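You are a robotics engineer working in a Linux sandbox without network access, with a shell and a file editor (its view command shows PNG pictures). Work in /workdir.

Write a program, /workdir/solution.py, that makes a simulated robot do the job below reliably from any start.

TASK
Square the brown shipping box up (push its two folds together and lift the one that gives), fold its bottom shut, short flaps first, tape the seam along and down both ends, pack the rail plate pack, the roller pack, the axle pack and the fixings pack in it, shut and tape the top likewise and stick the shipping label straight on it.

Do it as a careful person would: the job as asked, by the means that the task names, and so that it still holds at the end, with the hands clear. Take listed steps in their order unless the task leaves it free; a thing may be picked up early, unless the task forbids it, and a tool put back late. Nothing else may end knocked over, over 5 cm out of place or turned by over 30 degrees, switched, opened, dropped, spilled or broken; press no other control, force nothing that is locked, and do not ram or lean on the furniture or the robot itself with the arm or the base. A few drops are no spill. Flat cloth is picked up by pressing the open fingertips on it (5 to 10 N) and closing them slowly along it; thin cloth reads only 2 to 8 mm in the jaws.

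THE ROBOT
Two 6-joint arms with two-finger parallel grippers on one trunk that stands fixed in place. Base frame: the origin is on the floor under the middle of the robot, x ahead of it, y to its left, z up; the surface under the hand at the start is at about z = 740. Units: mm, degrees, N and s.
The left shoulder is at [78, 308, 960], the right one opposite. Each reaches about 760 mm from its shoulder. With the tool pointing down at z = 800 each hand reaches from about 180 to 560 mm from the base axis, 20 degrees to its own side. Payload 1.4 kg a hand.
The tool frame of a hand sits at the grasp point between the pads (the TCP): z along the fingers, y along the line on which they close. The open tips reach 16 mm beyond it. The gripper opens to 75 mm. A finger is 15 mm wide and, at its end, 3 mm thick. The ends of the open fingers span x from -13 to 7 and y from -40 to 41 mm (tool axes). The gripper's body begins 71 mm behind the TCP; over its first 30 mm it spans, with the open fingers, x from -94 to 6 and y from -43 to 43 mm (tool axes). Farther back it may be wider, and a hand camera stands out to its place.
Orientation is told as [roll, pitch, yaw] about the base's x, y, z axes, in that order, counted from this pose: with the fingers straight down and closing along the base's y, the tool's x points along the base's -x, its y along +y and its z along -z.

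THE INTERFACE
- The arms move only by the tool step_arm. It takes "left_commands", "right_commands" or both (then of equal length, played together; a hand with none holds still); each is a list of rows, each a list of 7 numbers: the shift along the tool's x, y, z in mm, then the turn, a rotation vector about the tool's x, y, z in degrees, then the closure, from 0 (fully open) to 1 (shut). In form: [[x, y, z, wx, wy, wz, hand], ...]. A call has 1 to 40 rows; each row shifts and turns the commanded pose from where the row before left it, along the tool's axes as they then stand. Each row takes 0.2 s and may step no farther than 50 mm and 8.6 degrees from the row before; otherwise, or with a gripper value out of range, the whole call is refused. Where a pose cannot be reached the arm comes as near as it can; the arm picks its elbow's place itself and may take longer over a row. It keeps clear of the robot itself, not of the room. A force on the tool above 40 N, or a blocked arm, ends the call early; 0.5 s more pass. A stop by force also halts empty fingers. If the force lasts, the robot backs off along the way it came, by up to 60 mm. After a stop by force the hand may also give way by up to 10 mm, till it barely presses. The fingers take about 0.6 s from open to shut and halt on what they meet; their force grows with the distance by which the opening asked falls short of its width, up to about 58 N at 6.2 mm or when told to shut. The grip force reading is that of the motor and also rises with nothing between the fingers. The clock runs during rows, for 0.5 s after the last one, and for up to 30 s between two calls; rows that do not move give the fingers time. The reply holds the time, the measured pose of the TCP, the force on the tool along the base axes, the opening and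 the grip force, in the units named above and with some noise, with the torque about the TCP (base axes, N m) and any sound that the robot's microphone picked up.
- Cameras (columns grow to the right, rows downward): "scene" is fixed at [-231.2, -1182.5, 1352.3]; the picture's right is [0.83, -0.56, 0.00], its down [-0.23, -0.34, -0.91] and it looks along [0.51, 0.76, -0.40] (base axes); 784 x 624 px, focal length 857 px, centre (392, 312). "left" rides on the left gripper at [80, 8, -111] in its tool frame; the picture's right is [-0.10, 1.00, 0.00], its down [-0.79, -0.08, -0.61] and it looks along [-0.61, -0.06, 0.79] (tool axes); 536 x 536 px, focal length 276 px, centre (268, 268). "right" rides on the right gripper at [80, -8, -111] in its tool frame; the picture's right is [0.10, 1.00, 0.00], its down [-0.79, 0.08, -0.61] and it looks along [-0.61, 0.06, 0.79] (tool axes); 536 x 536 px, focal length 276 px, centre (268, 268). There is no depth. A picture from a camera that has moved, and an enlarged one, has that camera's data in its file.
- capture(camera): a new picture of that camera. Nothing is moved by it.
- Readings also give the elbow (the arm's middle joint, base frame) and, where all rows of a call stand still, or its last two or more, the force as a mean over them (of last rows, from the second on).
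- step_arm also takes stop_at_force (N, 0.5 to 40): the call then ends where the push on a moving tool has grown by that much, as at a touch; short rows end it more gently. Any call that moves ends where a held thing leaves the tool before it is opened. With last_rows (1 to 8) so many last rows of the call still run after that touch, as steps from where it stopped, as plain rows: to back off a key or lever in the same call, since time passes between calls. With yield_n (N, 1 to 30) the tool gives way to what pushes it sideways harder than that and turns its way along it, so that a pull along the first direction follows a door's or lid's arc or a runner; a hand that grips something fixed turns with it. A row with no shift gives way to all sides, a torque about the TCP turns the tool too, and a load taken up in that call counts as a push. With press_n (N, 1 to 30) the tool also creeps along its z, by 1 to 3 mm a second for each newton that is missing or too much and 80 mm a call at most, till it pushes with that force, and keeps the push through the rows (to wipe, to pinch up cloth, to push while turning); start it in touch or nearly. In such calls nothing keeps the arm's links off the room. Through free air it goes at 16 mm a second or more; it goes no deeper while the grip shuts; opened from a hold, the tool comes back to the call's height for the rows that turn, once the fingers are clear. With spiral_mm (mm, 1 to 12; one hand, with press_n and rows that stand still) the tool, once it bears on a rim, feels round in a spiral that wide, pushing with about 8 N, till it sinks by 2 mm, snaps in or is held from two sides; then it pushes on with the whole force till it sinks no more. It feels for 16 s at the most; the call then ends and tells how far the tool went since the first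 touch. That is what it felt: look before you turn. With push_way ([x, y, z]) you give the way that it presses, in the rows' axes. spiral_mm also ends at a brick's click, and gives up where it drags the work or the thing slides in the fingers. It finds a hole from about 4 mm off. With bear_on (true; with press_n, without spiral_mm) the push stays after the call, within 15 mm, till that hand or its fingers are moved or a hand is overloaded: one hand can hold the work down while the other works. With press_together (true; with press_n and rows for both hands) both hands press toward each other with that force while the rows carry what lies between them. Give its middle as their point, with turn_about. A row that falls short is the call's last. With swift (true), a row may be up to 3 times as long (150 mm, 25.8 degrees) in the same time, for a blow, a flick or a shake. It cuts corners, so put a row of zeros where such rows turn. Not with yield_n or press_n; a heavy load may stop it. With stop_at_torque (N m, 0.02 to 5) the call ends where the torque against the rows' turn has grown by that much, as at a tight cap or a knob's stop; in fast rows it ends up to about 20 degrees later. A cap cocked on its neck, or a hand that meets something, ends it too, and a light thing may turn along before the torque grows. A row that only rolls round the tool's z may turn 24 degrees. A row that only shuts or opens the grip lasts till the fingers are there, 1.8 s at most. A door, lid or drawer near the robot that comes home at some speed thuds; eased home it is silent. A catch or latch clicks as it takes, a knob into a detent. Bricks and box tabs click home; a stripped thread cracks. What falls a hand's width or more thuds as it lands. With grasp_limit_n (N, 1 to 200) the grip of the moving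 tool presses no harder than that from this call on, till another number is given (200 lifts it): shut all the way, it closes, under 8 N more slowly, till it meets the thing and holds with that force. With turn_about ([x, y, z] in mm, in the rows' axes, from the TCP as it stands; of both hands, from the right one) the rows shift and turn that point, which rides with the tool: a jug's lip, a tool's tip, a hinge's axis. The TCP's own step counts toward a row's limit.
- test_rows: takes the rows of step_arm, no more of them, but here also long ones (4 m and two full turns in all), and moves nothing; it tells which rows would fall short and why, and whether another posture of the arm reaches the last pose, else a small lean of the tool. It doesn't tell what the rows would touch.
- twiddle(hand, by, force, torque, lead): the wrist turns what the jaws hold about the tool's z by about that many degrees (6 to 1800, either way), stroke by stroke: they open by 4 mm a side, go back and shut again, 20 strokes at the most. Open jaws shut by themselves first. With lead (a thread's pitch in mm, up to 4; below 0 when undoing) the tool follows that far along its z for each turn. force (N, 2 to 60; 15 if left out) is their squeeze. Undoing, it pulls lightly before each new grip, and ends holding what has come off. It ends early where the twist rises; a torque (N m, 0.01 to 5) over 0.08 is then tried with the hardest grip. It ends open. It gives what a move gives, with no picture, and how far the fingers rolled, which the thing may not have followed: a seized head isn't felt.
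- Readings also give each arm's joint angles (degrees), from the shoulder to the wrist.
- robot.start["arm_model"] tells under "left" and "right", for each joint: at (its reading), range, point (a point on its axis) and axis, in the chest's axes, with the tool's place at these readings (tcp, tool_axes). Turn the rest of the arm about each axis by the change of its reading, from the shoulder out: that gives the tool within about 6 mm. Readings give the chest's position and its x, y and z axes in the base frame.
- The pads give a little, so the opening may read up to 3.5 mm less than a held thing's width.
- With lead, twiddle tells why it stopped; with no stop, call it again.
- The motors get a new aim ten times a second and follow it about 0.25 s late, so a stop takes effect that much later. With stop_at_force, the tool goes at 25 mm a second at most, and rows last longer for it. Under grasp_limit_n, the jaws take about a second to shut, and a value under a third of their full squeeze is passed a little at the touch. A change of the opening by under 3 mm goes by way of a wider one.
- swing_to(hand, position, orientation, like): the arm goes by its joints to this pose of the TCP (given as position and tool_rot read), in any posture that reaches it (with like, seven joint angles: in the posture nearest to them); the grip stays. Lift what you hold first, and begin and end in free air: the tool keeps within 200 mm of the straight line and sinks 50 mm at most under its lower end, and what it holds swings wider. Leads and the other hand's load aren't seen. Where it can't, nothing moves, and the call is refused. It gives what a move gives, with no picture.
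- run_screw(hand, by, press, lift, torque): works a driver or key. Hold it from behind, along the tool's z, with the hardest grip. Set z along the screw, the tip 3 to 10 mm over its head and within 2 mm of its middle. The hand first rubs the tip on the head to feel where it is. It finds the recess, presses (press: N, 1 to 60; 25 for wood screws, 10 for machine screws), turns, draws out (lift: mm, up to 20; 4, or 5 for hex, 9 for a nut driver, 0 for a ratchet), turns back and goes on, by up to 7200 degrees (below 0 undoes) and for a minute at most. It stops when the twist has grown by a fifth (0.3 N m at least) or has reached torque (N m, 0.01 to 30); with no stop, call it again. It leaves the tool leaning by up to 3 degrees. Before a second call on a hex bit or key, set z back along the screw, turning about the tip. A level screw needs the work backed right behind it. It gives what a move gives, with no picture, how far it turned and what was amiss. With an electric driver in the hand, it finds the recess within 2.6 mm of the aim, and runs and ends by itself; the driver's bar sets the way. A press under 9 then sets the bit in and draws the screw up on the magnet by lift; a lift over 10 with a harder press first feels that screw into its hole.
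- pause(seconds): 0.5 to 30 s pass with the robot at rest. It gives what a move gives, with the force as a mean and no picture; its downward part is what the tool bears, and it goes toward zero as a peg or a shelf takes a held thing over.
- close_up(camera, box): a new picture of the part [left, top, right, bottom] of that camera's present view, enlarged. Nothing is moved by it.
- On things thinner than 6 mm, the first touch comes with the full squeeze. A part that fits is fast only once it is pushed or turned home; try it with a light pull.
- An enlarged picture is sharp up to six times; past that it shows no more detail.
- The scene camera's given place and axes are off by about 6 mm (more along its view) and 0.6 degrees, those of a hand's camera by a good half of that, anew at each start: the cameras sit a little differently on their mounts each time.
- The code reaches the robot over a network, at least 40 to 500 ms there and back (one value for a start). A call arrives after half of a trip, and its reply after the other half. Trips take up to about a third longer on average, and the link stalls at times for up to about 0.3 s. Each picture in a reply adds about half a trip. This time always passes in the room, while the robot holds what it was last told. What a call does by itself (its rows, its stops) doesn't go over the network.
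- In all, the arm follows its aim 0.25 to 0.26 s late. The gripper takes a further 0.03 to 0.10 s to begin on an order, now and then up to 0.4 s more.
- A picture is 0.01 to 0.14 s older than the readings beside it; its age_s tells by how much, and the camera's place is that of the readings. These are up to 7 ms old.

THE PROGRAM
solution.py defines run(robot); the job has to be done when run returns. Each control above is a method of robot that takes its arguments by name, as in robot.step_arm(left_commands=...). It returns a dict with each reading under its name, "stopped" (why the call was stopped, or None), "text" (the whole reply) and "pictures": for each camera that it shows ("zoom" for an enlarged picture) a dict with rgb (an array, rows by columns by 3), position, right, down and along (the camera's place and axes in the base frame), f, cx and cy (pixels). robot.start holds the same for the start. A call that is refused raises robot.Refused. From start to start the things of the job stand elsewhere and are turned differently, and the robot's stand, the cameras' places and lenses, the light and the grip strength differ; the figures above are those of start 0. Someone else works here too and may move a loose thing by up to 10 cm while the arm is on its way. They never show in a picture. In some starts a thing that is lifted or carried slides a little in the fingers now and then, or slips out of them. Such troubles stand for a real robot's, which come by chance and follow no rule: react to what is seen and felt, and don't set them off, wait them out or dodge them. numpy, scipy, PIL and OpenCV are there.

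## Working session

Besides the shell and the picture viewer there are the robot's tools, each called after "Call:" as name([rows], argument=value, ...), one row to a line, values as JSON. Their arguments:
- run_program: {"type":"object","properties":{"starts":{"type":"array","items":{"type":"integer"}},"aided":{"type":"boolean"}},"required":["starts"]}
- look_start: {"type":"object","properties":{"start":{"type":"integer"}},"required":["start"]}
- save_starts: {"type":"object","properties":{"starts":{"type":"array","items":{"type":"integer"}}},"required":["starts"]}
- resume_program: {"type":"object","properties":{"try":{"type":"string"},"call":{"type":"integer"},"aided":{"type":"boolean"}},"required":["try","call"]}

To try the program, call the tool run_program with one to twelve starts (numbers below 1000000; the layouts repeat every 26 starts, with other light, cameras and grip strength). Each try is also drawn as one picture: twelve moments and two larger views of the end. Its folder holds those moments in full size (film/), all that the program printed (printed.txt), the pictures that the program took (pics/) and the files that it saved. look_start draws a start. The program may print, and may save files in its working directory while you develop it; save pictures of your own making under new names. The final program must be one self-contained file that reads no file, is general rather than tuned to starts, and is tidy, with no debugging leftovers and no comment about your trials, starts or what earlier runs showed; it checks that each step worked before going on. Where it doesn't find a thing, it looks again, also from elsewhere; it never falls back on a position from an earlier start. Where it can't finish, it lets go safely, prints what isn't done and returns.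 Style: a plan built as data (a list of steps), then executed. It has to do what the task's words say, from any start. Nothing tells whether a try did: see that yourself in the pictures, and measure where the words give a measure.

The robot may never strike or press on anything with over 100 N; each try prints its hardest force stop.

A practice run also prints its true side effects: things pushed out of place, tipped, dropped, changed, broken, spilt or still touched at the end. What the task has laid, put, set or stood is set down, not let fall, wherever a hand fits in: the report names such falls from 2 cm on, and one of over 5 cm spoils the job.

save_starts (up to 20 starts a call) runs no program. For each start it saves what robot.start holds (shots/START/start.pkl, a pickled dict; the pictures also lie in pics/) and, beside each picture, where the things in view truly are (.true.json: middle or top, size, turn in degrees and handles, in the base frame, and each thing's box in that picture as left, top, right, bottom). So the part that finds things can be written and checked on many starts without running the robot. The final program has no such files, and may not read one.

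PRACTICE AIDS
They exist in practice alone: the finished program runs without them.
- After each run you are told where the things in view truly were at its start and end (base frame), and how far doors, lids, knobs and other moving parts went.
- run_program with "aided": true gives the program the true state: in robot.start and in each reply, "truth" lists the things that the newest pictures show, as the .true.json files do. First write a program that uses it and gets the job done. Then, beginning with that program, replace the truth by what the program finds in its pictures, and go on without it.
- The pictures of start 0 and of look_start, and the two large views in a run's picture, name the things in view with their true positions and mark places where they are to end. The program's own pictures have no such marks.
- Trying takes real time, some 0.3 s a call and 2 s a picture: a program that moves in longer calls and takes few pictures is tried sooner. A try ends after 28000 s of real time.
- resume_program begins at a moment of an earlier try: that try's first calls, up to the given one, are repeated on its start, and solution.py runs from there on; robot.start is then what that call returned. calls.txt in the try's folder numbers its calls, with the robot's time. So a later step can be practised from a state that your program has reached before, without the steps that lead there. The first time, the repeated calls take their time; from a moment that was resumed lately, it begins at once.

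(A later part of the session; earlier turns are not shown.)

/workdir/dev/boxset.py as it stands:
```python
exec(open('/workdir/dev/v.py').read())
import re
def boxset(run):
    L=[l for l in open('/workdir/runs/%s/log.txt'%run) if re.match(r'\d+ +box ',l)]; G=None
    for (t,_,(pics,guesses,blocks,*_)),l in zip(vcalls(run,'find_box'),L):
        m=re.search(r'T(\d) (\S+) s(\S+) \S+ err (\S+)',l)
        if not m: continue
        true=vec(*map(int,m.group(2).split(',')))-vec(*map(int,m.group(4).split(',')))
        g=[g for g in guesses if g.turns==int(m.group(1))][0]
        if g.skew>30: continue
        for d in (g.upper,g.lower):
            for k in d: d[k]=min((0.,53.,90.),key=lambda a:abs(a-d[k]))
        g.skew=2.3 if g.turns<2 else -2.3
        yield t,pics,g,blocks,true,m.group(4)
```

```bash
cd /workdir && cat src/k_square.py src/l_carry.py src/m_flaps.py
```

```text
# ---------------------------------------------------------------- squaring the box up

TIP_CORNERS = np.array([(x, y, 0) for x in (-7, 7) for y in (-3, 3)], float)
WEDGE = vec(-45, 0, -23)  # the hollow of the fingers' sloping edge
UPRIGHT, OVERBENT = 97, 135


def touching(point, normal, axes):
    """The pose in which the shut fingertips touch a surface at a point."""
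    return tip_at(point + normal * np.max(TIP_CORNERS @ axes.T @ -normal), axes)


def rising_fold(angle):
    """Where the right fold is, in the flat box's frame, when the short walls stand at an angle."""
    return vec(HALF_LENGTH + 2 * HALF_WIDTH * cos(angle) + CARD * sin(angle), 0, CARD + (2 * HALF_WIDTH + 2) * sin(angle))


def backing_pose(flat, angle, away, up, lean_y, roll):
    """The left fingertips stand on the table behind the left fold, and lean back as the wall rises."""
    axes = pointing(ramp(angle, (25, 70), (30, 45)), lean_y, roll)
    return flat @ touching(vec(FLAT_ENDS[0] - 5 - away, 0, up), EZ, axes)


def lifting_pose(flat, angle, hook, away, up, lean_x, lean_y, late_x, late_y):
    """The right fingers carry the fold on their flat side (hook 0), roll round (1) and take it in their hollow (2).

    Also tells with which of their points they touch it."""
    rolled, depth = min(hook, 1), ramp(angle, (20, 60), (CARD, 24))
    axes = pointing(lean_x + rolled * (late_x - lean_x), lean_y + rolled * (late_y - lean_y), 90 * rolled)
    beside = vec(-1 - 28 * sin(90 * rolled), (2 + 0.3 * depth) * cos(90 * rolled), TIP[2] - depth)
    contact = beside + (hook - rolled) * (WEDGE - beside)
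    return flat @ tip_at(rising_fold(angle) + (away, 0, up + (1 - rolled) * 7 * abs(sin(lean_y))), axes, contact), contact


def plan_squaring(job, start):
    """How the hands are to lean, and where the box must be shoved so that it clears the other things when it leans over."""
    left, right = job.rig.arms
    blocks, flat, things = job.scene.blocks("box"), job.scene.box.base, job.scene.blocks("box", "table")
    for shove in range(0, 121, 15):
        shoved = flat @ pose(shove * EX)
        if all(clearances(speckle(panel), things).min() > 10 for angle in (UPRIGHT, 115, OVERBENT) for panel in tube(shoved, angle).blocks()[:3]):
            break
    backs = [(frame, angle, away, blocks + tube(frame, angle).blocks()) for frame, angle, away in ((flat, UPRIGHT, 0), (flat, start, 15), (shoved, UPRIGHT, 0))]
    lifts = [(frame, angle, hook, away, blocks + tube(frame, angle).blocks()) for frame, angle, hook, away in
             ((flat, start, 0, 14), (flat, 55, 0, 0), (flat, UPRIGHT, 0, 0), (flat, UPRIGHT, 2, 0), (shoved, OVERBENT, 2, 0), (shoved, 85, 2, 15))]
    backing = choose(left, lambda *lean: [(backing_pose(*case[:3], 0, *lean), case[3]) for case in backs], [(-10, 10, 35), (-8, 0, 8)])
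    lifting = choose(right, lambda *lean: [(lifting_pose(*case[:4], 0, *lean)[0], case[4]) for case in lifts],
                     [(-4, 0, 4), (-10, 12, 35), (-22, 0, 15), (-15, 0, 15)])
    return backing, lifting, shoved


def square_box(job):
    """Pushes the two folds together, lifts the right one, and holds the walls past square until their creases have set."""
    rig, scene = job.rig, job.scene
    left, right = rig.arms
    clear_work_place(job)
    flat, start = scene.box.base, min(88 - scene.box.skew, 85)
    back_lean, lift_lean, shoved = plan_squaring(job, start)

    def backing(angle, away=0, up=0):
        return backing_pose(flat, angle, away, up, *back_lean)

    def lifting(angle, hook=0, push=0, down=0, away=0, up=0):
        tool, contact = lifting_pose(flat, angle, hook, away, up, *lift_lean)
        return right.pressing(tool, -push * flat[:3, 0] - down * EZ, contact)

    def squeeze(*stages):
        rig.move({left: [left.pressing(backing(angle), 0.8 * push * flat[:3, 0] - ramp(push, (3, 12), (3, 8)) * EZ)
                         for angle, _, push, _ in stages], right: [lifting(*stage) for stage in stages]}, speed=80, spin=40, rest=1)

    def raise_to(angles):
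        squeeze(*[(angle, 0, ramp(angle, (8, 15, 30, 50, 70), (20, 16, 10, 6.5, 4.5)), 0) for angle in angles if angle > start])
        if abs((rig.tip(right) - apply(lifting(angles[-1]), TIP)) @ flat[:3, 0]) > 22:
            raise Trouble("the fold has not risen with the fingers")

    rig.travel(left, backing(start, 15 + start / 3, 50), scene.blocks(), 0)
    rig.travel(right, lifting(start, away=14, up=60), scene.blocks(), 0)
    expect_box(job)
    scene.doubts = [tube(flat, angle) for angle in (0, 20, 45, 70, 90)]
    rig.move({left: [backing(start, 12, 4), backing(start, 0, 2)], right: [lifting(start, away=14), lifting(start, away=6, up=-1)]}, speed=60)
    if start < 8:
        squeeze((0, 0, 0, 1), (0, 0, 12, 1.5), (8, 0, 16, 0), (8, 0, 20, 0))
    if start < 45:
        raise_to(range(10, 51, 5))
    raise_to((*range(55, 95, 5), UPRIGHT))
    squeeze(*[(UPRIGHT, hook, 4, 0) for hook in (0.25, 0.5, 0.75, 1)])
    right.opening = 55
    squeeze((UPRIGHT, 1, 4, 0), (UPRIGHT, 2, 4, 2))
    if gap(flat, shoved)[0]:
        rig.move({left: left.pressing(backing(UPRIGHT, 2, 10), 4 * shoved[:3, 0])})
        flat = shoved
        rig.move({left: left.pressing(backing(UPRIGHT, 2, 10), 5 * shoved[:3, 0]), right: lifting(UPRIGHT, 2, 4, 2)}, speed=60)
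    scene.box = tube(flat, 88)
    rig.move({right: lifting(UPRIGHT + 3, 2, 3, 7)}, rest=1)
    rig.move({left: [backing(UPRIGHT, 2, 5), backing(UPRIGHT, 35, 35)]})
    rig.travel(left, lookout(left), scene.blocks("box") + tube(flat, UPRIGHT + 8).blocks())
    rig.move({right: [lifting(angle, 2, ramp(angle, (100, OVERBENT), (3, 1.5)), 6.5) for angle in range(100, OVERBENT + 1, 5)]}, speed=60, rest=1)
    rig.wait(20)
    rig.move({right: [lifting(angle, 2) for angle in range(OVERBENT, 84, -5)] + [lifting(80, 2, away=15), lifting(80, 2, away=30, up=50)]}, speed=80, rest=1)
    if abs(see_box(job).skew) > 8:
        raise Trouble("the box does not stay square")


# ---------------------------------------------------------------- carrying and turning the box
# The box hangs between the shut left fingertips, a pivot, and the open right ones, which turn it.

CLAMP_FORCE, CLAMP_POINT, TUMBLE_HEIGHT = 8.0, vec(6, 0, 16), 190.0


def pivot_pose(axle, away, lean_x, lean_y, roll):
    return axle @ touching(-(END_WALL + away) * EX, -EX, pointing(lean_x, lean_y, roll))


def fork_pose(axle, away, cone, sweep):
    across = vec(0, cos(sweep), -sin(sweep))
    along, side = across * sin(cone) - EX * cos(cone), -across * cos(cone) - EX * sin(cone)
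    return axle @ tip_at((END_WALL + away) * EX, np.column_stack([side, np.cross(along, side), along]), CLAMP_POINT)


def carry_stages(scene, box, goal, tumble):
    """The stages of a move of the box, as frames on its axle with its turn, and the room that the box has on its way."""
    angle = 90.0 * tumble
    first, last = (box.height, box.moved(goal, True).height) if tumble else [max(box.height, 72.0)] * 2
    lifted = TUMBLE_HEIGHT if tumble else first + (4 if scene.packed else 22)
    stages = [(shifted(blend(box.frame, goal, share), lifted * EZ), share * angle) for share in np.linspace(0, 1, 7)]
    stages = [(shifted(box.frame, first * EZ), 0.0), *stages, (shifted(goal, last * EZ), angle)]
    hull, things = moved_balls(inverse(stages[0][0]) @ box.middle, box.hull()), scene.blocks("box", "table")
    rooms = [clearances(moved_balls(axle @ pose(rot=turn(EX, -turned)), hull), things).min() for axle, turned in stages]
    return stages, min(rooms[-1], min(rooms[1:]) + max(0, 15 - rooms[0]))


def plan_carry(job, box, goal, tumble):
    """The stages of a move of the box, the hands' poses for them, and the room left."""
    left, right = job.rig.arms
    after, blocks = box.moved(goal, tumble), job.scene.blocks("box")
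    stages, box_room = carry_stages(job.scene, box, goal, tumble)
    checks = [(stages[i], away, blocks + state.blocks()) for i, state in ((0, box), (-1, after)) for away in (0, 40)]
    checks += [(stages[i], 0, blocks) for i in (1, 4, 7)]

    def fork_cases(cone, sweep):
        for (axle, turned), away, near in checks:
            tool = fork_pose(axle, away, cone, sweep + turned)
            yield tool, near
            if near is blocks:
                yield right.pressing(tool, -CLAMP_FORCE * axle[:3, 0]), []

    pivot, left_room = best_posture(left, lambda *lean: [(pivot_pose(axle, away, *lean), near) for (axle, _), away, near in checks],
                                    [(38, 50, 62), (-25, 15, 45), (-50, 0, 50)], tries=40)
    (cone, sweep), right_room = best_posture(right, fork_cases, [(22, 32, 48 if tumble else 82), (-15, 60 - 40 * tumble, 110)], 75, tries=40)

    def hands(stage, away=0.0, force=0.0):
        axle, turned = stage
        return {left: left.pressing(pivot_pose(axle, away, *pivot), force * axle[:3, 0]),
                right: right.pressing(fork_pose(axle, away, cone, sweep + turned), -force * axle[:3, 0], CLAMP_POINT)}

    return stages, hands, min(left_room, right_room, box_room)


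def together(moments):
    """Turns a list of poses by arm into lists of poses by arm."""
    return {arm: [moment[arm] for moment in moments] for arm in moments[0]}


def carry_box(job, goal, tumble=False):
    rig, scene, box = job.rig, job.scene, job.scene.box
    stages, hands, room = plan_carry(job, box, goal, tumble)
    if room < -6:
        raise Trouble("there is no room to move the box")
    for arm, tool in hands(stages[0], 40).items():
        rig.travel(arm, tool, scene.blocks(), 75 * (arm is rig.right))
    expect_box(job)
    rig.move(together([hands(stages[0]), hands(stages[0], 0, CLAMP_FORCE)]), speed=60, rest=1)
    scene.doubts = [box, box.moved(goal, tumble)]
    rig.move(together([hands(stage, 0, CLAMP_FORCE) for stage in stages[1:-1]]), speed=90, spin=22)
    axle, turned = stages[-1]
    rig.move(hands((shifted(axle, -2 * EZ), turned), 0, CLAMP_FORCE), speed=60, rest=1)
    rig.move(together([hands(stages[-1]), hands(stages[-1], 40)]), speed=60, rest=1)
    scene.box, scene.doubts = box.moved(goal, tumble), [box.moved(goal)] * tumble
    if see_box(job).turns != box.turns + tumble or strayed(goal, scene.box.frame, 35, 12):
        raise Trouble("the box has not arrived")


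def box_places(scene, usual, shifts, skews):
    """Places for the box round a usual one, the best first; it may overhang the table's edge a little."""
    places = [(max(usual[0], scene.front_edge + 85) + dx, usual[1] + dy, usual[2] + skew) for dx, dy, skew in itertools.product(range(-45, 31, 15), shifts, skews)]
    places.sort(key=lambda place: norm((vec(*place) - usual) * (1, 1, 4)) + 2 * max(0, scene.front_edge + 85 - place[0]))
    return [flat_pose(x, y, TABLE, yaw) for x, y, yaw in places]


def first_with_room(places, *measures):
    """The first place that has ample room by all measures, the cheapest of which comes first, or else the one with most."""
    best, most, ample = None, -8.0, 14.0
    for place in places:
        room = 99.0
        for measure in measures:
            if room > most + 2:
                room, ample = min(room, measure(place)), ample - (measure is measures[-1])
        if room > most + 2:
            best, most = place, room
        if most > ample:
            break
    if best is None:
        raise Trouble("there is no place with room for this")
    return best


def turn_box(job, turns):
    """Rolls the box away from the robot, a quarter turn at a time, to where the hands can reach into it."""
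    scene = job.scene
    while scene.box.turns < turns:
        box = scene.box
        place = first_with_room(box_places(scene, (365, -20, -92), range(-80, 61, 20), (0, -8, 8)),
                                lambda place: 490 - norm(place[:2, 3] - ARM_BASE["left"][:2]) if box.turns == 2 else 99,
                                lambda place: carry_stages(scene, box.moved(place), place, True)[1],
                                lambda place: plan_carry(job, box.moved(place), place, True)[2])
        if gap(box.frame, place)[0] > 12 and plan_carry(job, box, place, True)[2] < 4:
            carry_box(job, place)
        carry_box(job, place, True)


# ---------------------------------------------------------------- folding the flaps

FINGER_EDGES = [(vec(x, 3 * side, 16), vec(slope_x, slope_y * side, -1))
                for x, slope_x, slope_y in ((7, 0, 0.32), (-8, -0.6, 0.2)) for side in (1, -1)]
SHORT_REST, LONG_REST = 90.0, 53.0  # where creased flaps spring back to


def divider(box, at=0.0, above=0.0):
    """An imagined wall across the top of the box that keeps two hands apart."""
    return block(box.frame, (at - 3, -200, box.top + above), (at + 3, 200, box.top + 200))


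def flap_angle(rig, box, arm, name):
    """How far a flap is folded, to judge by the fingertips on it."""
    out, _, up = apply(inverse(box.flap(name, 0)), rig.tip(arm))
    return heading((up, -out)) + heading((math.hypot(out, up), 7))


def short_flap_pose(box, arm, angle, away, early, late, lean_y, roll, aside):
    flap = box.flap(arm.side, angle)
    axes = box.frame[:3, :3] @ pointing(-arm.outward * ramp(angle, (0, 120), (early, late)), lean_y, roll * arm.outward)
    return touching(apply(flap, (CARD + away, aside, ramp(angle, (0, 60, 140), (58, 62, 70)))), flap[:3, 0], axes)


def fold_short_flaps(job):
    """Bends both short flaps deep into the box, against each other, so that they come to rest level."""
    rig, box = job.rig, job.scene.box
    blocks, postures = job.scene.blocks("box") + [divider(box)], {}
    for arm in rig.arms:
        checks = [(angle, away, blocks + box.blocks(**{arm.side: angle})) for angle, away in ((140, 0), (90, 0), (0, 0), (0, 35))]
        postures[arm] = choose(arm, lambda *posture: [(short_flap_pose(box, arm, angle, away, *posture), near) for angle, away, near in checks],
                               [(30, 40, 55), (18, 26, 36), (-8, 5, 20), (45, 85, 100), (-25, 0, 25)])
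        rig.travel(arm, short_flap_pose(box, arm, 0, 35, *postures[arm]), job.scene.blocks(), 0)
    box = expect_box(job)

    def bend(stages):
        rig.move({arm: [arm.pressing(short_flap_pose(box, arm, angle, away, *postures[arm]), -force * box.flap(arm.side, angle)[:3, 0])
                        for angle, away, force in stages] for arm in rig.arms}, rest=1)

    bend([(angle, 0, ramp(angle, (0, 40, 90, 110), (0, 2.4, 2.4, 3.5))) for angle in range(0, 141, 10)])
    bend([(140, 0, 6)])
    rig.wait(12)
    reached = [flap_angle(rig, box, arm, arm.side) for arm in rig.arms]
    bend([(120, 0, 0), (100, 0, 0), (80, 0, 0), (60, 0, 0), (40, 40, 0)])
    box.upper.update(left=SHORT_REST, right=SHORT_REST)
    box.skew = 0.0
    see_box(job)
    if min(reached) < 120:
        raise Trouble("a short flap has not gone down far enough")


def long_flap_pose(box, arm, name, angle, away, along, *posture, depth=20.0):
    """The pose in which the side of the fingers bears on a long flap's edge, and the way in which they push it."""
    early, late = np.reshape(posture, (2, 3))
    lean_x, lean_y, roll = early + ramp(angle, (15, 90), (0, 1)) * (late - early * (1, 1, 0))
    axes = box.frame[:3, :3] @ pointing(-arm.outward * lean_x, lean_y, roll)
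    wall, flap = box.flap(name, 0)[:3, :3], box.flap(name, angle)
    slope = max(angle, *(heading((wall.T @ axes @ way)[::-2] * (1, -1)) for _, way in FINGER_EDGES))
    normal = wall @ vec(cos(slope), 0, sin(slope))
    corner = min((corner for corner, _ in FINGER_EDGES), key=lambda corner: normal @ axes @ corner)
    edge = apply(flap, (CARD, 0, FLAP)) + along * box.frame[:3, 0]
    return tip_at(edge + wall @ vec(sin(slope), 0, -cos(slope)) * depth + away * normal, axes, corner), -normal


def plan_long_flap(job, arm, name, along, *others):
    box, blocks = job.scene.box, job.scene.blocks("box")
    checks = [(angle, away, depth, blocks + box.blocks(**{name: angle}) + [divider(box, -60 * arm.outward, 90)] * (angle > 80))
              for angle, away, depth in ((0, 0, 20), (90, 0, 20), (0, 25, 20), (15, 0, 36), (50, 0, 20))]

    def cases(*posture):
        for angle, away, depth, near in checks:
            tool, push = long_flap_pose(box, arm, name, angle, away, along, *posture, depth=depth)
            too_steep = max(0.0, -push[2] - sin(32)) if angle == 0 else 0.0
            yield shifted(tool, -EZ * (200 * too_steep + 20 * (too_steep > 0))), near, *others

    posture = choose(arm, cases, [(-10, 25, 60), (-30, 10, 50), (-120, 0, 120), (0, 30, 55), (-10, 15, 45), (-50, 0, 50)], tries=250)
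    return lambda angle, away=0: long_flap_pose(job.scene.box, arm, name, angle, away, along, *posture)


def push_long_flap(job, arm, name, way, brace):
    """Folds a long flap with no more force than it takes; brace gives the other hand's pose for the force to be met."""
    rig, box = job.rig, job.scene.box
    other, force, angle = rig.other(arm), 3.5, 0.0
    rig.move({arm: way(0)[0], other: brace(np.zeros(3))}, speed=70, rest=1)
    frame, anchor = box.frame, rig.tip(other)
    for _ in range(24):
        push = way(min(angle + 6, 90))[1] * force
        rig.move({arm: arm.pressing(way(min(angle + 12, 92))[0], push), other: brace(-level(push))}, speed=70, rest=1)
        box.frame = shifted(frame, frame[:3, 1] * (frame[:3, 1] @ (rig.tip(other) - anchor)))
        before, angle = angle, flap_angle(rig, box, arm, name)
        force = min(16.0, max(2.5, force + ramp(angle - before, (2, 10, 14, 22), (1.8, 0, 0, -1.8))))
        if angle > 86:
            box.upper[name] = 90.0
            return
    raise Trouble("the %s flap does not fold" % name)


def fold_long_flaps(job):
    """The left hand folds the far flap while the right backs the box, then holds it down while the right folds the near one."""
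    rig, scene, box = job.rig, job.scene, job.scene.box
    left, right = rig.arms
    blocks = scene.blocks()
    far = plan_long_flap(job, left, "far", -20)
    swept = np.vstack([left.shape(far(angle)[0], 0)[0] for angle in (0, 50, 90)])
    wall = box.flap("near", 0)

    def backing(away, *lean):
        return touching(apply(wall, (CARD + away, -20, -14)), wall[:3, 0], box.frame[:3, :3] @ pointing(*lean))

    lean = choose(right, lambda *lean: [(backing(away, *lean), blocks, swept) for away in (0, 30)], [(-50, -15, 10), (40, 52, 65), (-90, 0, 90)])
    box.upper["far"] = 90.0
    near = plan_long_flap(job, right, "near", 15, left.shape(far(90)[0], 0)[0])
    box.upper["far"] = 0.0
    rig.travel(right, backing(30, *lean), blocks, 0)
    rig.travel(left, far(0, 25)[0], blocks, 0)
    box = expect_box(job)
    push_long_flap(job, left, "far", far, lambda force: right.pressing(backing(0, *lean), force))
    down = far(90)[0]
    rig.move({left: left.pressing(down, -18 * EZ), right: [backing(25, *lean), near(0, 20)[0]]})
    push_long_flap(job, right, "near", near, lambda force: left.pressing(down, 0.8 * force - 18 * EZ))
    ways = {left: far, right: near}
    rig.move({arm: arm.pressing(way(90)[0], -9 * EZ) for arm, way in ways.items()})
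    rig.wait(15)
    rig.move({arm: [way(70)[0], way(50)[0], way(45, 30)[0]] for arm, way in ways.items()}, rest=2)
    box.upper.update(far=LONG_REST, near=LONG_REST)
    box = see_box(job)
    if min(box.upper["far"], box.upper["near"]) < 40:
        raise Trouble("a long flap springs back too far")
```

```bash
cd /workdir && cat src/n_tape.py src/o_label.py src/z_plan.py
```

```text
# ---------------------------------------------------------------- taping
# Upright, the gun can be worked only with the hand's camera toward its nose; so that the hand can take it that way round,
# it is first turned on the table with the other grip.

ROLLER, TAPE_LEG = 12.0, 52.0


def handle_grip(side, at, tilt):
    return pose((at, 36, 0), tool_axes((sin(tilt), 0, -cos(tilt)), side * EY))


WORKING_GRIP = handle_grip(-1, -190, 10)


def gun_load(grip):
    return Load("gun", grip, 4.5, (-115, 45, 0), GUN_BALLS)


def grip_handle(job, grip):
    rig, scene, right = job.rig, job.scene, job.rig.right
    last = scene.gun
    rig.travel(right, last @ grip @ pose(-70 * EZ), scene.blocks(), 70)
    see_gun(job)
    if strayed(last, scene.gun, 20, 8):
        raise Trouble("the tape gun is no longer where it was")
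    rig.move({right: rig.settle(right, scene.gun @ grip @ pose(-45 * EZ)) @ scene.gun @ grip}, rest=1)
    if not 14 < rig.grip(right, 200) < 28:
        raise Trouble("the fingers have missed the tape gun's handle")


def slide_gun(job, goal):
    """Slides and turns the gun on the table."""
    rig, scene, right = job.rig, job.scene, job.rig.right
    blocks = scene.blocks("gun")
    grip = handle_grip(1, *choose(right, lambda *grip: [(gun @ handle_grip(1, *grip), blocks) for gun in (scene.gun, goal)], [(-265, -200, -190), (0, 25, 44)], 70))
    grip_handle(job, grip)
    scene.gun = goal
    rig.move({right: goal @ grip}, rest=2)
    rig.settle(right, goal @ grip)
    rig.jaws(right, 70)
    rig.move({right: goal @ grip @ pose(-80 * EZ)}, rest=1)
    see_gun(job)


def room_to_take(job, gun):
    tool, blocks = gun @ WORKING_GRIP, job.scene.blocks("gun")
    return posture_room(job.rig.right, [(stage, blocks) for stage in (tool, tool @ pose(-70 * EZ), shifted(tool, 90 * EZ))], 70)


def take_gun(job):
    rig, scene, right = job.rig, job.scene, job.rig.right
    if room_to_take(job, scene.gun) < 4:
        places = sorted(itertools.product(range(365, 486, 20), range(-595, -454, 20), (30, 40, 50, 60)), key=lambda place: norm(vec(*place) - (425, -535, 40)))
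        slide_gun(job, first_with_room([flat_pose(x, y, TABLE + GUN_HEIGHT, yaw) @ pose(-WORKING_GRIP[:3, 3]) for x, y, yaw in places if x > scene.front_edge + 30],
                                       lambda gun: clearances(moved_balls(gun, GUN_BALLS), scene.blocks("gun", "table")).min() - 20,
                                       lambda gun: room_to_take(job, gun) - 6))
    grip_handle(job, WORKING_GRIP)
    right.load = gun_load(WORKING_GRIP)
    rig.move({right: shifted(scene.gun @ WORKING_GRIP, 90 * EZ)}, rest=1)


def check_gun_in_hand(job):
    right = job.rig.right
    grip = find_in_hand(job.eyes.shoot(right), "gun", GUN_RED, right.load.grip)
    if grip is None:
        raise Trouble("the tape gun has slipped")
    right.load = gun_load(grip)


def lay_gun_down(job):
    rig, scene, right = job.rig, job.scene, job.rig.right
    tool = scene.gun @ right.load.grip
    rig.travel(right, shifted(tool, 70 * EZ), scene.blocks("gun"))
    rig.move({right: tool}, speed=60, rest=1)
    right.load = Load()
    rig.move({right: tool}, rest=2)
    rig.jaws(right, 70)
    rig.move({right: tool @ pose(-80 * EZ)}, rest=1)
    see_gun(job)


def roller_pose(along, height, tilt):
    """The upright gun's pose in the box's frame."""
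    nose, blade = -EZ * cos(tilt) - EX * sin(tilt), EX * cos(tilt) - EZ * sin(tilt)
    return pose((along, 0, height), np.column_stack([nose, blade, np.cross(nose, blade)]))


class Stroke:
    """Leads the gun's roller along the seam's plane and keeps it straight."""

    def __init__(self, job):
        self.rig, self.scene, self.trim = job.rig, job.scene, np.zeros(4)

    def tool(self, along, height, tilt):
        axes = from_rotvec(self.trim[1:]) @ roller_pose(along, height, tilt)[:3, :3]
        return self.scene.box.frame @ pose((along, self.trim[0], height), axes) @ self.rig.right.load.grip

    def roll(self, *stages, also=()):
        """Each stage is a place along the box, a height, a tilt, and the force along the box and upward; tells where the roller is."""
        right, frame, path = self.rig.right, self.scene.box.frame, []
        gun = inverse(right.load.grip)
        for along, height, tilt, push, lift in stages:
            path.append(right.pressing(self.tool(along, height, tilt), frame[:3, :3] @ (push, 0, lift), gun[:3, 3]))
        self.rig.move({right: path, **dict(also)}, speed=50, spin=20, rest=1)
        asked, got = (inverse(frame) @ tool @ gun for tool in (self.tool(*stages[-1][:3]), self.rig.at(right)))
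        askew = to_rotvec(from_rotvec(-self.trim[1:]) @ asked[:3, :3] @ got[:3, :3].T)
        self.trim = np.clip(self.trim * (0.6, 0.85, 0.85, 0.85) + 0.6 * vec(-got[1, 3], *askew), -10, 10)
        return got[:3, 3]


def hold_seam(job):
    """The open left fingers press both long flaps down."""
    rig, box, left = job.rig, job.scene.box, job.rig.left

    def over(height):
        return box.frame @ tip_at((-60, 0, box.top + height), pointing(28, 0, -90))

    rig.travel(left, over(75), job.scene.blocks("gun"), 70)
    trim = rig.settle(left, over(75))
    rig.move({left: trim @ over(42)})
    left.opening = 44
    rig.move({left: left.pressing(trim @ over(0), -15 * EZ)}, rest=2)
    box.upper.update(far=90.0, near=90.0)


def roll_tape_on(job):
    """Rolls the tape up the right end wall, along the seam and down the left end wall, and cuts it there."""
    rig, scene, box = job.rig, job.scene, job.scene.box
    left, right = rig.arms
    stroke = Stroke(job)
    wall, top, low = END_WALL + ROLLER, box.top + ROLLER, box.top - TAPE_LEG

    def tilt(along):
        return ramp(-along, (-130, -15, 125), (10, 5, -54))

    def pinning(height, along, across, *lean):
        return box.frame @ touching(vec(along, across, box.top + height), EZ, pointing(*lean))

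    leaving = [(-wall, low, -54), (-wall - 50, low, -40), (-wall - 50, top + 25, -40)]
    rest = [(along, top, tilt(along)) for along in (25, -20, -70, -120)] + leaving
    swept = np.vstack([right.shape(stroke.tool(*stage))[0] for stage in rest])
    blocks = scene.blocks("box", "gun") + box.blocks(far=90, near=90)
    pin = choose(left, lambda *pin: [(pinning(height, *pin), blocks, swept) for height in (0, 25)],
                 [(-90, -40, 40), (50, 68, 76), (0, 30, 50), (-48, -30, 0), (-120, -30, 120)], tries=200)
    hold_seam(job)
    rig.travel(right, stroke.tool(wall + 45, low + 10, 10), blocks)
    check_gun_in_hand(job)
    box = expect_box(job)
    stroke.roll((wall + 15, low, 10, 0, 0))
    stroke.roll((wall + 10, low, 10, 0, 0))
    stroke.roll((wall, low, 10, -5, 0))
    felt = stroke.roll((wall, top - 40, 10, -5, 0))[0]
    for height in (-17, *range(-5, 40, 6)):
        if stroke.roll((wall, top + height, 10, -5, 0))[0] < felt - 6:
            break
    else:
        raise Trouble("the roller does not climb the box's edge")
    if stroke.roll((108, top, 10, 0, 0), (108, top, 10, 0, -7))[2] < top - 8:
        raise Trouble("the roller has missed the top of the box")
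    for along in (85, 55, 25):
        stroke.roll((along, top, tilt(along), 0, -7))
    rig.move({left: [rig.at(left), shifted(rig.at(left), 30 * EZ)]})
    rig.travel(left, pinning(25, *pin), blocks, 0)
    rig.move({left: [pinning(0, *pin), left.pressing(pinning(0, *pin), -12 * EZ)]}, speed=70)
    for along in (-10, -45, -80, -110, -128):
        stroke.roll((along, top, tilt(along), 0, -7))
    for along in (-140, -148, -156, -164):
        if stroke.roll((along, top - 8, -54, 0, -3))[2] < top - 9:
            break
    else:
        raise Trouble("the roller does not get over the box's far end")
    stroke.roll((-wall, top - 22, -54, 0, 0))
    bracing = {left: left.pressing(pinning(0, *pin), -16 * EZ - 2.5 * box.frame[:3, 0])}
    for height in (top - 22, top - 44, low - 3):
        stroke.roll((-wall, height, -54, 4.5, 0), also=bracing)
    rig.move({right: [stroke.tool(*stage) for stage in leaving], left: left.pressing(pinning(0, *pin), -12 * EZ)})
    rig.move({left: [pinning(0, *pin), pinning(25, *pin)]})


def taped(pictures, box):
    """Whether pictures show a strip that differs from the card on both its sides, along both halves of the seam and down both ends."""
    stretches = [(box.frame, [(u * end, 0, box.top + 2) for u in range(10, 115, 8)]) for end in (1, -1)]
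    stretches += [(box.flap(side, 0), [(CARD + 1, 0, -down) for down in range(4, 30, 3)]) for side in SIDES]

    def shows(picture, frame, line):
        points = apply(frame, [np.add(line, v * EY) for v in (-45, -11, 11, 45)])
        seen = picture.sees(points.reshape(-1, 3), box.blocks(far=90, near=90)).reshape(4, -1).all(axis=0)
        shades = np.log(sample(picture.rgb, picture.project(points)[0]) + 5)
        differs = np.linalg.norm(shades[1:3] - shades[::3].mean(axis=0), axis=2).min(axis=0) > 0.15
        return np.mean(seen & differs) > 0.65

    return all(any(shows(picture, *stretch) for picture in pictures) for stretch in stretches)


def tape_seam(job):
    take_gun(job)
    roll_tape_on(job)
    lay_gun_down(job)
    see_box(job)
    if not any(taped(pictures, job.scene.box) for pictures in views(job, [])):
        raise Trouble("the tape does not run along the whole seam and down both ends")


def set_box_askew(job):
    """Puts the box where, and turned so that, one hand can work along its seam while the other holds it."""
    scene, box = job.scene, job.scene.box
    ends = [roller_pose(END_WALL + 60, box.top - TAPE_LEG, 10), roller_pose(-END_WALL - 60, box.top - TAPE_LEG, -40)]
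    gun, blocks = np.vstack([moved_balls(end, GUN_BALLS) for end in ends]), scene.blocks("box", "table", "gun")
    carry_box(job, first_with_room(box_places(scene, (380, -150, -57), range(-45, 31, 15), (0, -5, -10, 4)),
                                   lambda place: clearances(moved_balls(place, gun), blocks).min() - 10,
                                   lambda place: posture_room(job.rig.right, [(place @ end @ WORKING_GRIP, blocks) for end in ends], 20) + 5,
                                   lambda place: carry_stages(scene, box, place, False)[1] - 6,
                                   lambda place: plan_carry(job, box, place, False)[2]))


# ---------------------------------------------------------------- the label

LABEL_PLACE, PINCH = vec(0, -44), 16.0  # its middle on the box's top, and how far the fingertips reach onto it
LABEL_SHAPE = CUBE[::2] * (*LABEL / 2, 0)


def pinch_pose(point, dip, side):
    """The fingers, one above the other, point along x and dip by an angle."""
    return tip_at(point, tool_axes((cos(dip), 0, -sin(dip)), side * EZ))


def peeling_pose(scene, back, up, side):
    return scene.feeder @ pinch_pose((PINCH - LABEL[0] / 2 - back, 0, LABEL_HEIGHT + up), 22, side)


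def laying_pose(box, angle, up, side):
    """The label's free end lies where it is to stick, and the pinched end is raised by an angle."""
    free = LABEL[0] - PINCH
    return box.frame @ pinch_pose((*LABEL_PLACE + (LABEL[0] / 2 - 5 - free * cos(angle), 0), box.top + free * sin(angle) + up), 37, side)


def label_room(job, box, side):
    blocks = job.scene.blocks("box", "label") + box.blocks()
    stages = [peeling_pose(job.scene, *stage, side) for stage in ((45, 8), (0, 0), (-20, 90))] + [laying_pose(box, *stage, side) for stage in ((7, 0), (45, 50))]
    return posture_room(job.rig.left, [(tool, blocks) for tool in stages], 30)


def peel_label(job, side):
    rig, scene, left = job.rig, job.scene, job.rig.left
    last = scene.feeder
    rig.travel(left, peeling_pose(scene, 45, 8, side), scene.blocks(), 30)
    scene.feeder = seek(job, "label", job.eyes.look(apply(last, LABEL_SHAPE + LABEL_HEIGHT * EZ)), find_feeder)
    if strayed(rig.aim[left], peeling_pose(scene, 45, 8, side), 15, 6):
        raise Trouble("the label is no longer where it was")
    trim = rig.settle(left, peeling_pose(scene, 35, 2, side))
    rig.move({left: trim @ peeling_pose(scene, 0, 0, side)}, speed=50, rest=1)
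    rig.grip(left, 200)
    rig.move({left: [trim @ peeling_pose(scene, *stage, side) for stage in ((-3, 15), (-10, 35), (-20, 65), (-20, 100))]}, speed=30, rest=1)
    left.load = Load("label", balls=[(x, -0.25 * z * side, z, 14) for x in (-26, 0, 26) for z in (30, 55, 80, 105)])


def label_in_fingers(job, side):
    """The frame of the label's free end, with x along it."""
    left, third = job.rig.left, LABEL[0] / 3
    pinched = job.rig.at(left) @ inverse(pinch_pose(PINCH * EX, 0, side))

    def joints(numbers):
        frames = [pinched @ flat_pose(*numbers[:4])]
        for bend in (*numbers[4:], 0):
            frames.append(frames[-1] @ pose(third * EX, turn(EY, bend)))
        return frames

    def shape(numbers):
        return [apply(frame, (LABEL_SHAPE + LABEL[0] / 2 * EX) * (1 / 3, 1, 1)) for frame in joints(numbers)[:3]]

    guess = (0, 0, 0, 0, 12, 4)
    numbers, borne, _ = fit(job.eyes.look(np.vstack(shape(guess)), cameras=(None, job.rig.right)), "white", shape, guess, (4, 4, 2, 3, 8, 4), (12, 7, 4, 3))
    if borne < 0.4:
        raise Trouble("the label is not in the fingers")
    return joints(numbers)[-1]


def stick_label(job):
    """The left hand peels the label off and lays it down from its free end; the right one pins that end, then dabs it all on."""
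    rig, scene = job.rig, job.scene
    left, right = rig.arms
    if max(label_room(job, scene.box, side) for side in (1, -1)) < 6:
        carry_box(job, first_with_room(box_places(scene, (380, -200, -62), range(-80, 1, 20), (0, -10, -20)),
                                       lambda place: max(label_room(job, scene.box.moved(place), side) for side in (1, -1)) - 6,
                                       lambda place: plan_carry(job, scene.box, place, False)[2]))
    side = max((1, -1), key=lambda side: min(20 + side, label_room(job, scene.box, side)))

    def dabbing(along, up, *lean):
        return scene.box.frame @ touching(vec(*LABEL_PLACE + (along, 0), scene.box.top + up), EZ, pointing(*lean))

    def dab(along):
        rig.move({right: [dabbing(along, 20, *lean), dabbing(along, 0, *lean), right.pressing(dabbing(along, 0, *lean), -7 * EZ)]}, speed=60, rest=2)

    laying = left.shape(laying_pose(scene.box, 7, 0, side))[0]
    lean = choose(right, lambda *lean: [(dabbing(42, 0, *lean), scene.blocks(), laying), (dabbing(-40, 0, *lean), scene.blocks())],
                  [(-40, -20, -5), (-10, 10, 30), (-90, -60, 0)])
    rig.travel(right, lookout(right, 1), scene.blocks(), 0)
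    peel_label(job, side)
    rig.travel(left, laying_pose(scene.box, 45, 50, side), scene.blocks("label"))
    rig.travel(right, dabbing(95, 80, *lean), scene.blocks("label"))
    box = see_box(job)
    end = inverse(box.frame) @ laying_pose(box, 45, 50, side) @ inverse(rig.aim[left]) @ label_in_fingers(job, side)
    trim = box.frame @ flat_pose(end[0, 3], LABEL_PLACE[1], 0, 0) @ inverse(box.frame @ flat_pose(*end[:2, 3], 0, heading(end[:3, 1]) - 90))
    rig.move({left: [trim @ laying_pose(box, *stage, side) for stage in ((45, 30), (45, 0), (35, 0), (25, 0), (15, 0), (7, 0))]}, speed=35, rest=1)
    dab(42)
    left.load = Load()
    rig.jaws(left, 10)
    rig.move({left: [shifted(rig.aim[left], box.frame[:3, :3] @ way) for way in ((-24, 0, 0), (-59, 0, 18))]}, speed=30)
    rig.travel(left, lookout(left, 1), scene.blocks("label"))
    for last, along in ((42, 0), (0, -40)):
        rig.move({right: [dabbing(last, 0, *lean), dabbing(last, 20, *lean)]})
        dab(along)
    rig.move({right: [dabbing(-40, 0, *lean), dabbing(-40, 60, *lean)]}, rest=1)


def check_label(job):
    box = see_box(job)
    wanted = box.frame @ pose((*LABEL_PLACE, box.top))
    found = seek(job, "label", job.eyes.look(apply(wanted, LABEL_SHAPE)), lambda pictures: fit_on_table(pictures, "white", [LABEL_SHAPE], [wanted], (), (30, 14, 6, 3)))
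    if strayed(wanted, found, 30, 8):
        raise Trouble("the label is not straight")


# ---------------------------------------------------------------- the plan

def put_gun_back(job):
    if strayed(job.scene.gun, job.scene.gun_home, 20, 8):
        slide_gun(job, job.scene.gun_home)
    if strayed(job.scene.gun, job.scene.gun_home, 40, 15):
        raise Trouble("the tape gun is not back in its place")


def hands_clear(job):
    for arm in job.rig.arms:
        job.rig.travel(arm, lookout(arm), UNSEEN if job.scene.feeder is None else job.scene.blocks())


def let_go(job):
    """Stops pressing, sets down what the hands hold and takes them clear."""
    rig, scene = job.rig, job.scene
    rig.move({arm: rig.at(arm) for arm in rig.arms}, rest=2)
    for arm in rig.arms:
        if arm.load.weight and rig.width(arm) < 12:
            arm.load = Load()
        if arm.load.name == "gun":
            lay_gun_down(job)
        elif arm.load.name in PACKS:
            rig.travel(arm, shifted(scene.packs[arm.load.name] @ arm.load.grip, HOVER * EZ), scene.blocks(arm.load.name))
            release_pack(job, arm, scene.packs[arm.load.name])
        elif rig.squeeze[arm]:
            arm.load = Load()
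            rig.jaws(arm, min(75, rig.width(arm) + 25))
    hands_clear(job)


def look_again(job):
    scene = job.scene
    if scene.gun_home is not None:
        pictures = [job.eyes.shoot(arm) for arm in (None, *job.rig.arms)]
        see_box(job, pictures)
        see_gun(job, pictures)
        for name in scene.packs:
            see_pack(job, name, pictures)


def closing(end):
    return [("fold the %s's short flaps" % end, fold_short_flaps), ("turn the box for shutting its %s" % end, set_box_askew),
            ("fold the %s's long flaps" % end, fold_long_flaps), ("tape the %s" % end, tape_seam)]


PLAN = [("find the things", survey),
        ("move the packs out of the way", clear_work_place),
        ("square the box up", square_box),
        ("stand the box bottom up", turn_box, 1),
        *closing("bottom"),
        ("turn the box over", turn_box, 3),
        *[("pack the %s pack" % name, put_in_box, name) for name in STACKS],
        *closing("top"),
        ("stick the label on", stick_label),
        ("see that the label is straight", check_label),
        ("put the tape gun back", put_gun_back),
        ("take the hands clear", hands_clear)]
ATTEMPTS = 4


class Job:
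    def __init__(self, robot):
        self.rig, self.scene = Rig(robot), Scene()
        self.eyes = Eyes(self.rig)

    def manages(self, action, *arguments):
        try:
            action(self, *arguments)
        except (Trouble, self.rig.robot.Refused) as trouble:
            print("Trouble:", trouble)
            return False
        return True

    def gets_through(self, action, *arguments):
        """Tries a step several times, letting go and looking again in between."""
        for _ in range(ATTEMPTS):
            if self.manages(action, *arguments):
                return True
            if not (self.manages(let_go) or self.manages(let_go)) or not self.manages(look_again):
                break
        return False


def run(robot):
    job = Job(robot)
    for number, (_, *step) in enumerate(PLAN):
        if not job.gets_through(*step):
            print("Not done:", "; ".join(text for text, *_ in PLAN[number:]))
            return
    print("The box is packed, taped and labelled.")
```

```bash
cd /workdir && cat dev/exp.sh dev/lib3.py dev/sum.py dev/mv.sh dev/sub.py; wc -l dev/dry.py dev/v.py dev/scan.py dev/boxset.py
```

```text
#!/bin/bash
# usage: dev/exp.sh [TRY TIME] < extra code   (when resuming: defines ST and prints the call number)
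cd /workdir; cat > dev/cur_exp.py; ( cat src/[a-z]_*.py dev/lib3.py; [ -n "$1" ] && python3 dev/st.py $1 $2; cat dev/cur_exp.py ) > solution.py; python3 -c "import solution" && echo built


# ---- dev harness
import pickle, time, builtins, sys, traceback
np.set_printoptions(precision=1, suppress=True, linewidth=170)
JOB=[None]; TRUE={}; GAUGE=[np.eye(4)]; T0=time.time(); NPIC=[0]
def now(): return JOB[0].rig.reply['time'] if JOB[0] else 0
def log(*a,f='log.txt'):
    for name in {f,'moves.txt'}:
        with open(name,'a') as h: builtins.print('%.0f'%now(),*a,file=h)
def print(*a):
    tb=sys.exc_info()[2]; log('!!',*a,'@'+'>'.join(x.name for x in traceback.extract_tb(tb)[1:] if x.name[0]!='_') if tb else '')
I=lambda v: ','.join('%d' % round(x) for x in v)
def things(t):
    if isinstance(t, dict): t = t.get('things', t)
    return {x['name'].replace('brown shipping box ', ''): x for x in t or []}
def note_truth(r):
    for k,v in things(r.get('truth')).items(): TRUE[k]=dict(v,at=now())
def fresh(k): return k in TRUE and TRUE[k]['at']>=now()-.01
def true_state():
    t=TRUE; g=lambda k: '%d'%t[k]['now'] if fresh(k) and 'now' in t[k] else '?'
    w=g('left wall') if g('left wall')!='?' else g('right wall')
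    fl=lambda e: '/'.join(g('%s %s flap'%(k,e)) for k in ('left','right','back','front'))
    return 'W%s b%s t%s'%(w,fl('bottom'),fl('top')) if t else ''
def true_middle():
    t=TRUE
    for a,b in (('left wall','right wall'),('brown shipping box','back wall')):
        if fresh(a) and fresh(b):
            yaw=heading(np.subtract(t['right wall']['centre'],t['left wall']['centre'])) if a=='left wall' else t['brown shipping box']['yaw']
            return flat_pose(*np.add(t[a]['centre'],t[b]['centre'])/2,wrap(yaw+80,180)-80)
def true_roll():
    for s in SIDES:
        if fresh(s+' wall') and fresh(s+' top flap') and TRUE[s+' top flap']['now']<20:
            d=np.subtract(TRUE[s+' top flap']['centre'],TRUE[s+' wall']['centre']); return ['r%d'%(round(heading((-np.sign(d[0])*-norm(d[:2]),-d[2]))/2)*2%360)]
    return []
def true_frame(k): return flat_pose(*TRUE[k]['centre'],TRUE[k]['yaw']) if fresh(k) else None
def err(mine,true,per=360):
    if true is None or mine is None: return ''
    d=place_of(GAUGE[0]@mine)-place_of(true); return 'err %s'%I([d[0],d[1],wrap(d[2],per)])
def plain(o):
    if isinstance(o,np.ndarray): return ('np',o.tolist())
    if isinstance(o,(Box,Scene,Load)): return (type(o).__name__,plain(o.__dict__))
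    if isinstance(o,Picture): return ('Picture',plain(dict(index=o.index,cast=o.cast,camera=o.camera,balls=o.balls.round(1),side=camera_name(o.arm),errors=o.arm.errors if o.arm else 0)))
    if isinstance(o,dict): return {k:plain(v) for k,v in o.items()}
    if isinstance(o,(list,tuple)): return [plain(v) for v in o]
    return o.item() if isinstance(o,np.generic) else o
def unplain(o):
    if isinstance(o,tuple):
        if o[0]=='np': return np.array(o[1]) if o[1]!=[] else np.zeros((0,4))
        if o[0]=='Picture': return load_picture(unplain(o[1]))
        x=object.__new__(globals()[o[0]]); x.__dict__.update(unplain(o[1])); return x
    if isinstance(o,dict): return {k:unplain(v) for k,v in o.items()}
    return [unplain(v) for v in o] if isinstance(o,list) else o
def record(f,*item):
    with open(f,'ab') as h: pickle.dump((now(),*plain(item)),h)
def save_state(job):
    g=job.rig; record('state.pkl',[[g.command[A],g.aim[A],g.squeeze[A],A.opening,A.load,A.errors] for A in g.arms],job.scene,job.eyes.casts,job.eyes.errors,GAUGE[0])
def restore(robot,st):
    if not all(k in (robot.start.get('pictures') or {}) for k in ('scene','left','right')): robot.start['pictures']={k:robot.capture(camera=k)['pictures'][k] for k in ('scene','left','right')}; NPIC[0]=3
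    job=Job(robot); g=job.rig; arms,job.scene,job.eyes.casts,job.eyes.errors,GAUGE[0]=unplain(list(st[1:]))
    for k,v in Scene().__dict__.items(): job.scene.__dict__.setdefault(k,v)
    for A,(c,a,s,o,l,e) in zip(g.arms,arms): g.command[A],g.aim[A],g.squeeze[A],A.opening,A.load=c,a,s,o,l; A.set_errors(e)
    return job
def hook(owner,name):
    def deco(f):
        old=getattr(owner,name) if owner else globals()[name]
        def _w(*a,**k): return f(old,*a,**k)
        setattr(owner,name,_w) if owner else globals().__setitem__(name,_w)
    return deco
@hook(Job,'__init__')
def _h(old,job,robot): old(job,robot); JOB[0]=job; note_truth(robot.start)
@hook(Job,'manages')
def _h(old,job,action,*a):
    log('==',action.__name__,*a,'(%d)'%(time.time()-T0))
    try: return old(job,action,*a)
    except Exception: log('CRASH',traceback.format_exc()[-900:]); raise
@hook(Picture,'balance')
def _h(old,p,cast): old(p,cast); p.cast=np.array(cast)
@hook(Eyes,'shoot')
def _h(old,eyes,*a):
    robot=eyes.rig.robot
    class Spy:
        def __getattr__(s,k):
            def call(**kw): r=getattr(robot,k)(**kw); note_truth(r); return r
            return call
    eyes.rig.robot=Spy()
    try: p=old(eyes,*a)
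    finally: eyes.rig.robot=robot
    p.index=NPIC[0]; NPIC[0]+=1; return p
@hook(Rig,'move')
def _h(old,g,paths,*a,**k):
    f=sys._getframe(2); tag=f.f_code.co_name[:9]
    try: old(g,paths,*a,**k)
    finally:
        note_truth(g.reply); job=JOB[0]; save_state(job); s=job.scene; F=s.box.frame if s.box is not None else np.eye(4)
        if tag in('square_bo','squeeze'): F=s.box.base
        snd=[l for l in g.reply['text'].splitlines() if 'heard' in l.lower()]; m=true_middle()
        full=true_state().split()+true_roll()+([I([*(inverse(GAUGE[0])@m)[:3,3],place_of(m)[2]])] if m is not None else []); st=' '.join(w for w in full if w not in getattr(log,'st',())); log.st=full
        log(tag,*['%s %s F%s'%(A.side[0].upper(),I(apply(inverse(F),g.tip(A) if A.load.name!='gun' else (g.at(A)@inverse(A.load.grip))[:3,3])),I(F[:3,:3].T@g.force(A))) for A in paths],'| '+st if st else '',*snd,f='moves.txt')
        if 'out of reach' in g.reply['text']: log('!! text',[l for l in g.reply['text'].splitlines() if 'out of reach' in l][0][:250])
        if any(w in ' '.join(snd) for w in ('thud','crack')): log('!! sound',tag,*snd)
LAST=[None]
@hook(None,'fit')
def _h(old,*a,**k): LAST[0]=r=old(*a,**k); return r
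Q=lambda: 'q%.2f/%.1f'%(LAST[0][1],max(LAST[0][2][:3]))
@hook(None,'calibrate')
def _h(old,eyes,pictures):
    record('vision.pkl','calibrate',pictures); F=old(eyes,pictures); T=true_frame('brown shipping box')
    if F is not None and T is not None: GAUGE[0]=pose(level(apply(T,85*EX)-apply(F,85*EX)))
    log('calibrated',Q(),I(GAUGE[0][:2,3]),*[I(a.errors[3:7]) for a in eyes.rig.arms]); return F
def finder(name,say):
    @hook(None,name)
    def _h(old,*a):
        record('vision.pkl',name,*a); r=old(*a); log(' ',name[5:] if 'find' in name else name,len(a[0]) if isinstance(a[0],list) else '',*(['NONE',Q(),[x for x in a if isinstance(x,str)]] if r is None else say(r,*a))); return r
finder('find_pack',lambda r,p,name,*a:(name[:4],I(place_of(r)),err(r,true_frame(name+' pack'),180),Q()))
finder('find_gun',lambda r,*a:(I(place_of(r)),err(r@pose((-139,52,0)),true_frame('red tape gun')),Q()))
finder('find_feeder',lambda r,*a:(I(place_of(r)),err(r@pose(rot=turn(EZ,-90)),true_frame('shipping label')),Q()))
finder('find_box',lambda r,*a:('T%d'%r.turns,I(place_of(r.frame)),'s%d'%r.skew,I(r.upper.values()),err(r.frame,true_middle()),Q(),true_state()))
finder('find_in_hand',lambda r,p,name,s,grip:(name[:4],I(r[:3,3]-grip[:3,3]),I(to_rotvec(grip[:3,:3].T@r[:3,:3]))))
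finder('taped',lambda r,*a:(r,))
@hook(None,'find_board')
def _h(old,table,flat): r=old(table,flat); log('  board',I(place_of(r)),'edges',I(find_table_edges(table))); return r
@hook(None,'choose')
def _h(old,arm,*a,**k):
    p,r=best_posture(arm,*a,**k); log('  choose',arm.side,round(r),I(p),f='log.txt' if r<5 else 'moves.txt')
    if r<-8: raise Trouble("the %s arm has no room for this" % arm.side)
    return p
def steps(job,first,last=99):
    for text,*step in PLAN[first:last]:
        if not job.gets_through(*step): log('!! FAILED',text); return False
    log('DONE'); return True
# summary of a run: troubles, bad sightings, last step.  python3 dev/sum.py 058 [N lines]
import sys,glob,re
for d in sorted(glob.glob('/workdir/runs/%s*'%sys.argv[1])):
    L=open(d+'/log.txt').read().splitlines(); out=[]; step=''; seen={}
    for l in L:
        m=re.search(r'err (-?\d+),(-?\d+),(-?\d+)',l); h=re.search(r'in_hand +\w+ (\S+) (\S+)$',l)
        if ' == ' in l: step=l; continue
        bad='!!' in l or 'CRASH' in l or 'NONE' in l or 'Error' in l or (m and max(abs(int(x)) for x in m.groups())>7) or (h and 'NONE' not in l and max(abs(int(x)) for x in ','.join(h.groups()).split(','))>5)
        c=re.search(r'choose \w+ (-?\d+)',l)
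        if bad or (c and int(c.group(1))<0):
            l=re.sub(r'\(the readings are.*measured one|; the commanded pose is now the measured one|Trouble: ','',l); l=re.sub(r'(Not done: [^;]*);.*',r'\1',l); l=re.sub(' +',' ',l)
            key=re.sub(r'[-\d.]+','',l); seen[key]=seen.get(key,0)+1
            if seen[key]<=2: out.append(l[:170])
    print('##',d.split('/')[-1],step); print('\n'.join(out[:int((sys.argv+[12])[2])]))
#!/bin/bash
# dev/mv.sh RUN T0 T1
awk -v a=$2 -v b=$3 '$1>=a && $1<=b' /workdir/runs/$1/moves.txt | cut -c1-${4:-170}
def sub(f,*pairs):
    f='/workdir/'+f; s=open(f).read()
    for a,b in pairs:
        assert a in s,(f,a); s=s.replace(a,b)
    open(f,'w').write(s)
def cut(f,a,b,new):
    """replace from marker a up to (not including) marker b (None = end)"""
    f='/workdir/'+f; s=open(f).read(); i=s.index(a); j=len(s) if b is None else s.index(b,i+1)
    open(f,'w').write(s[:i]+new+s[j:])
  77 dev/dry.py
  32 dev/v.py
  19 dev/scan.py
  14 dev/boxset.py
 142 total
```

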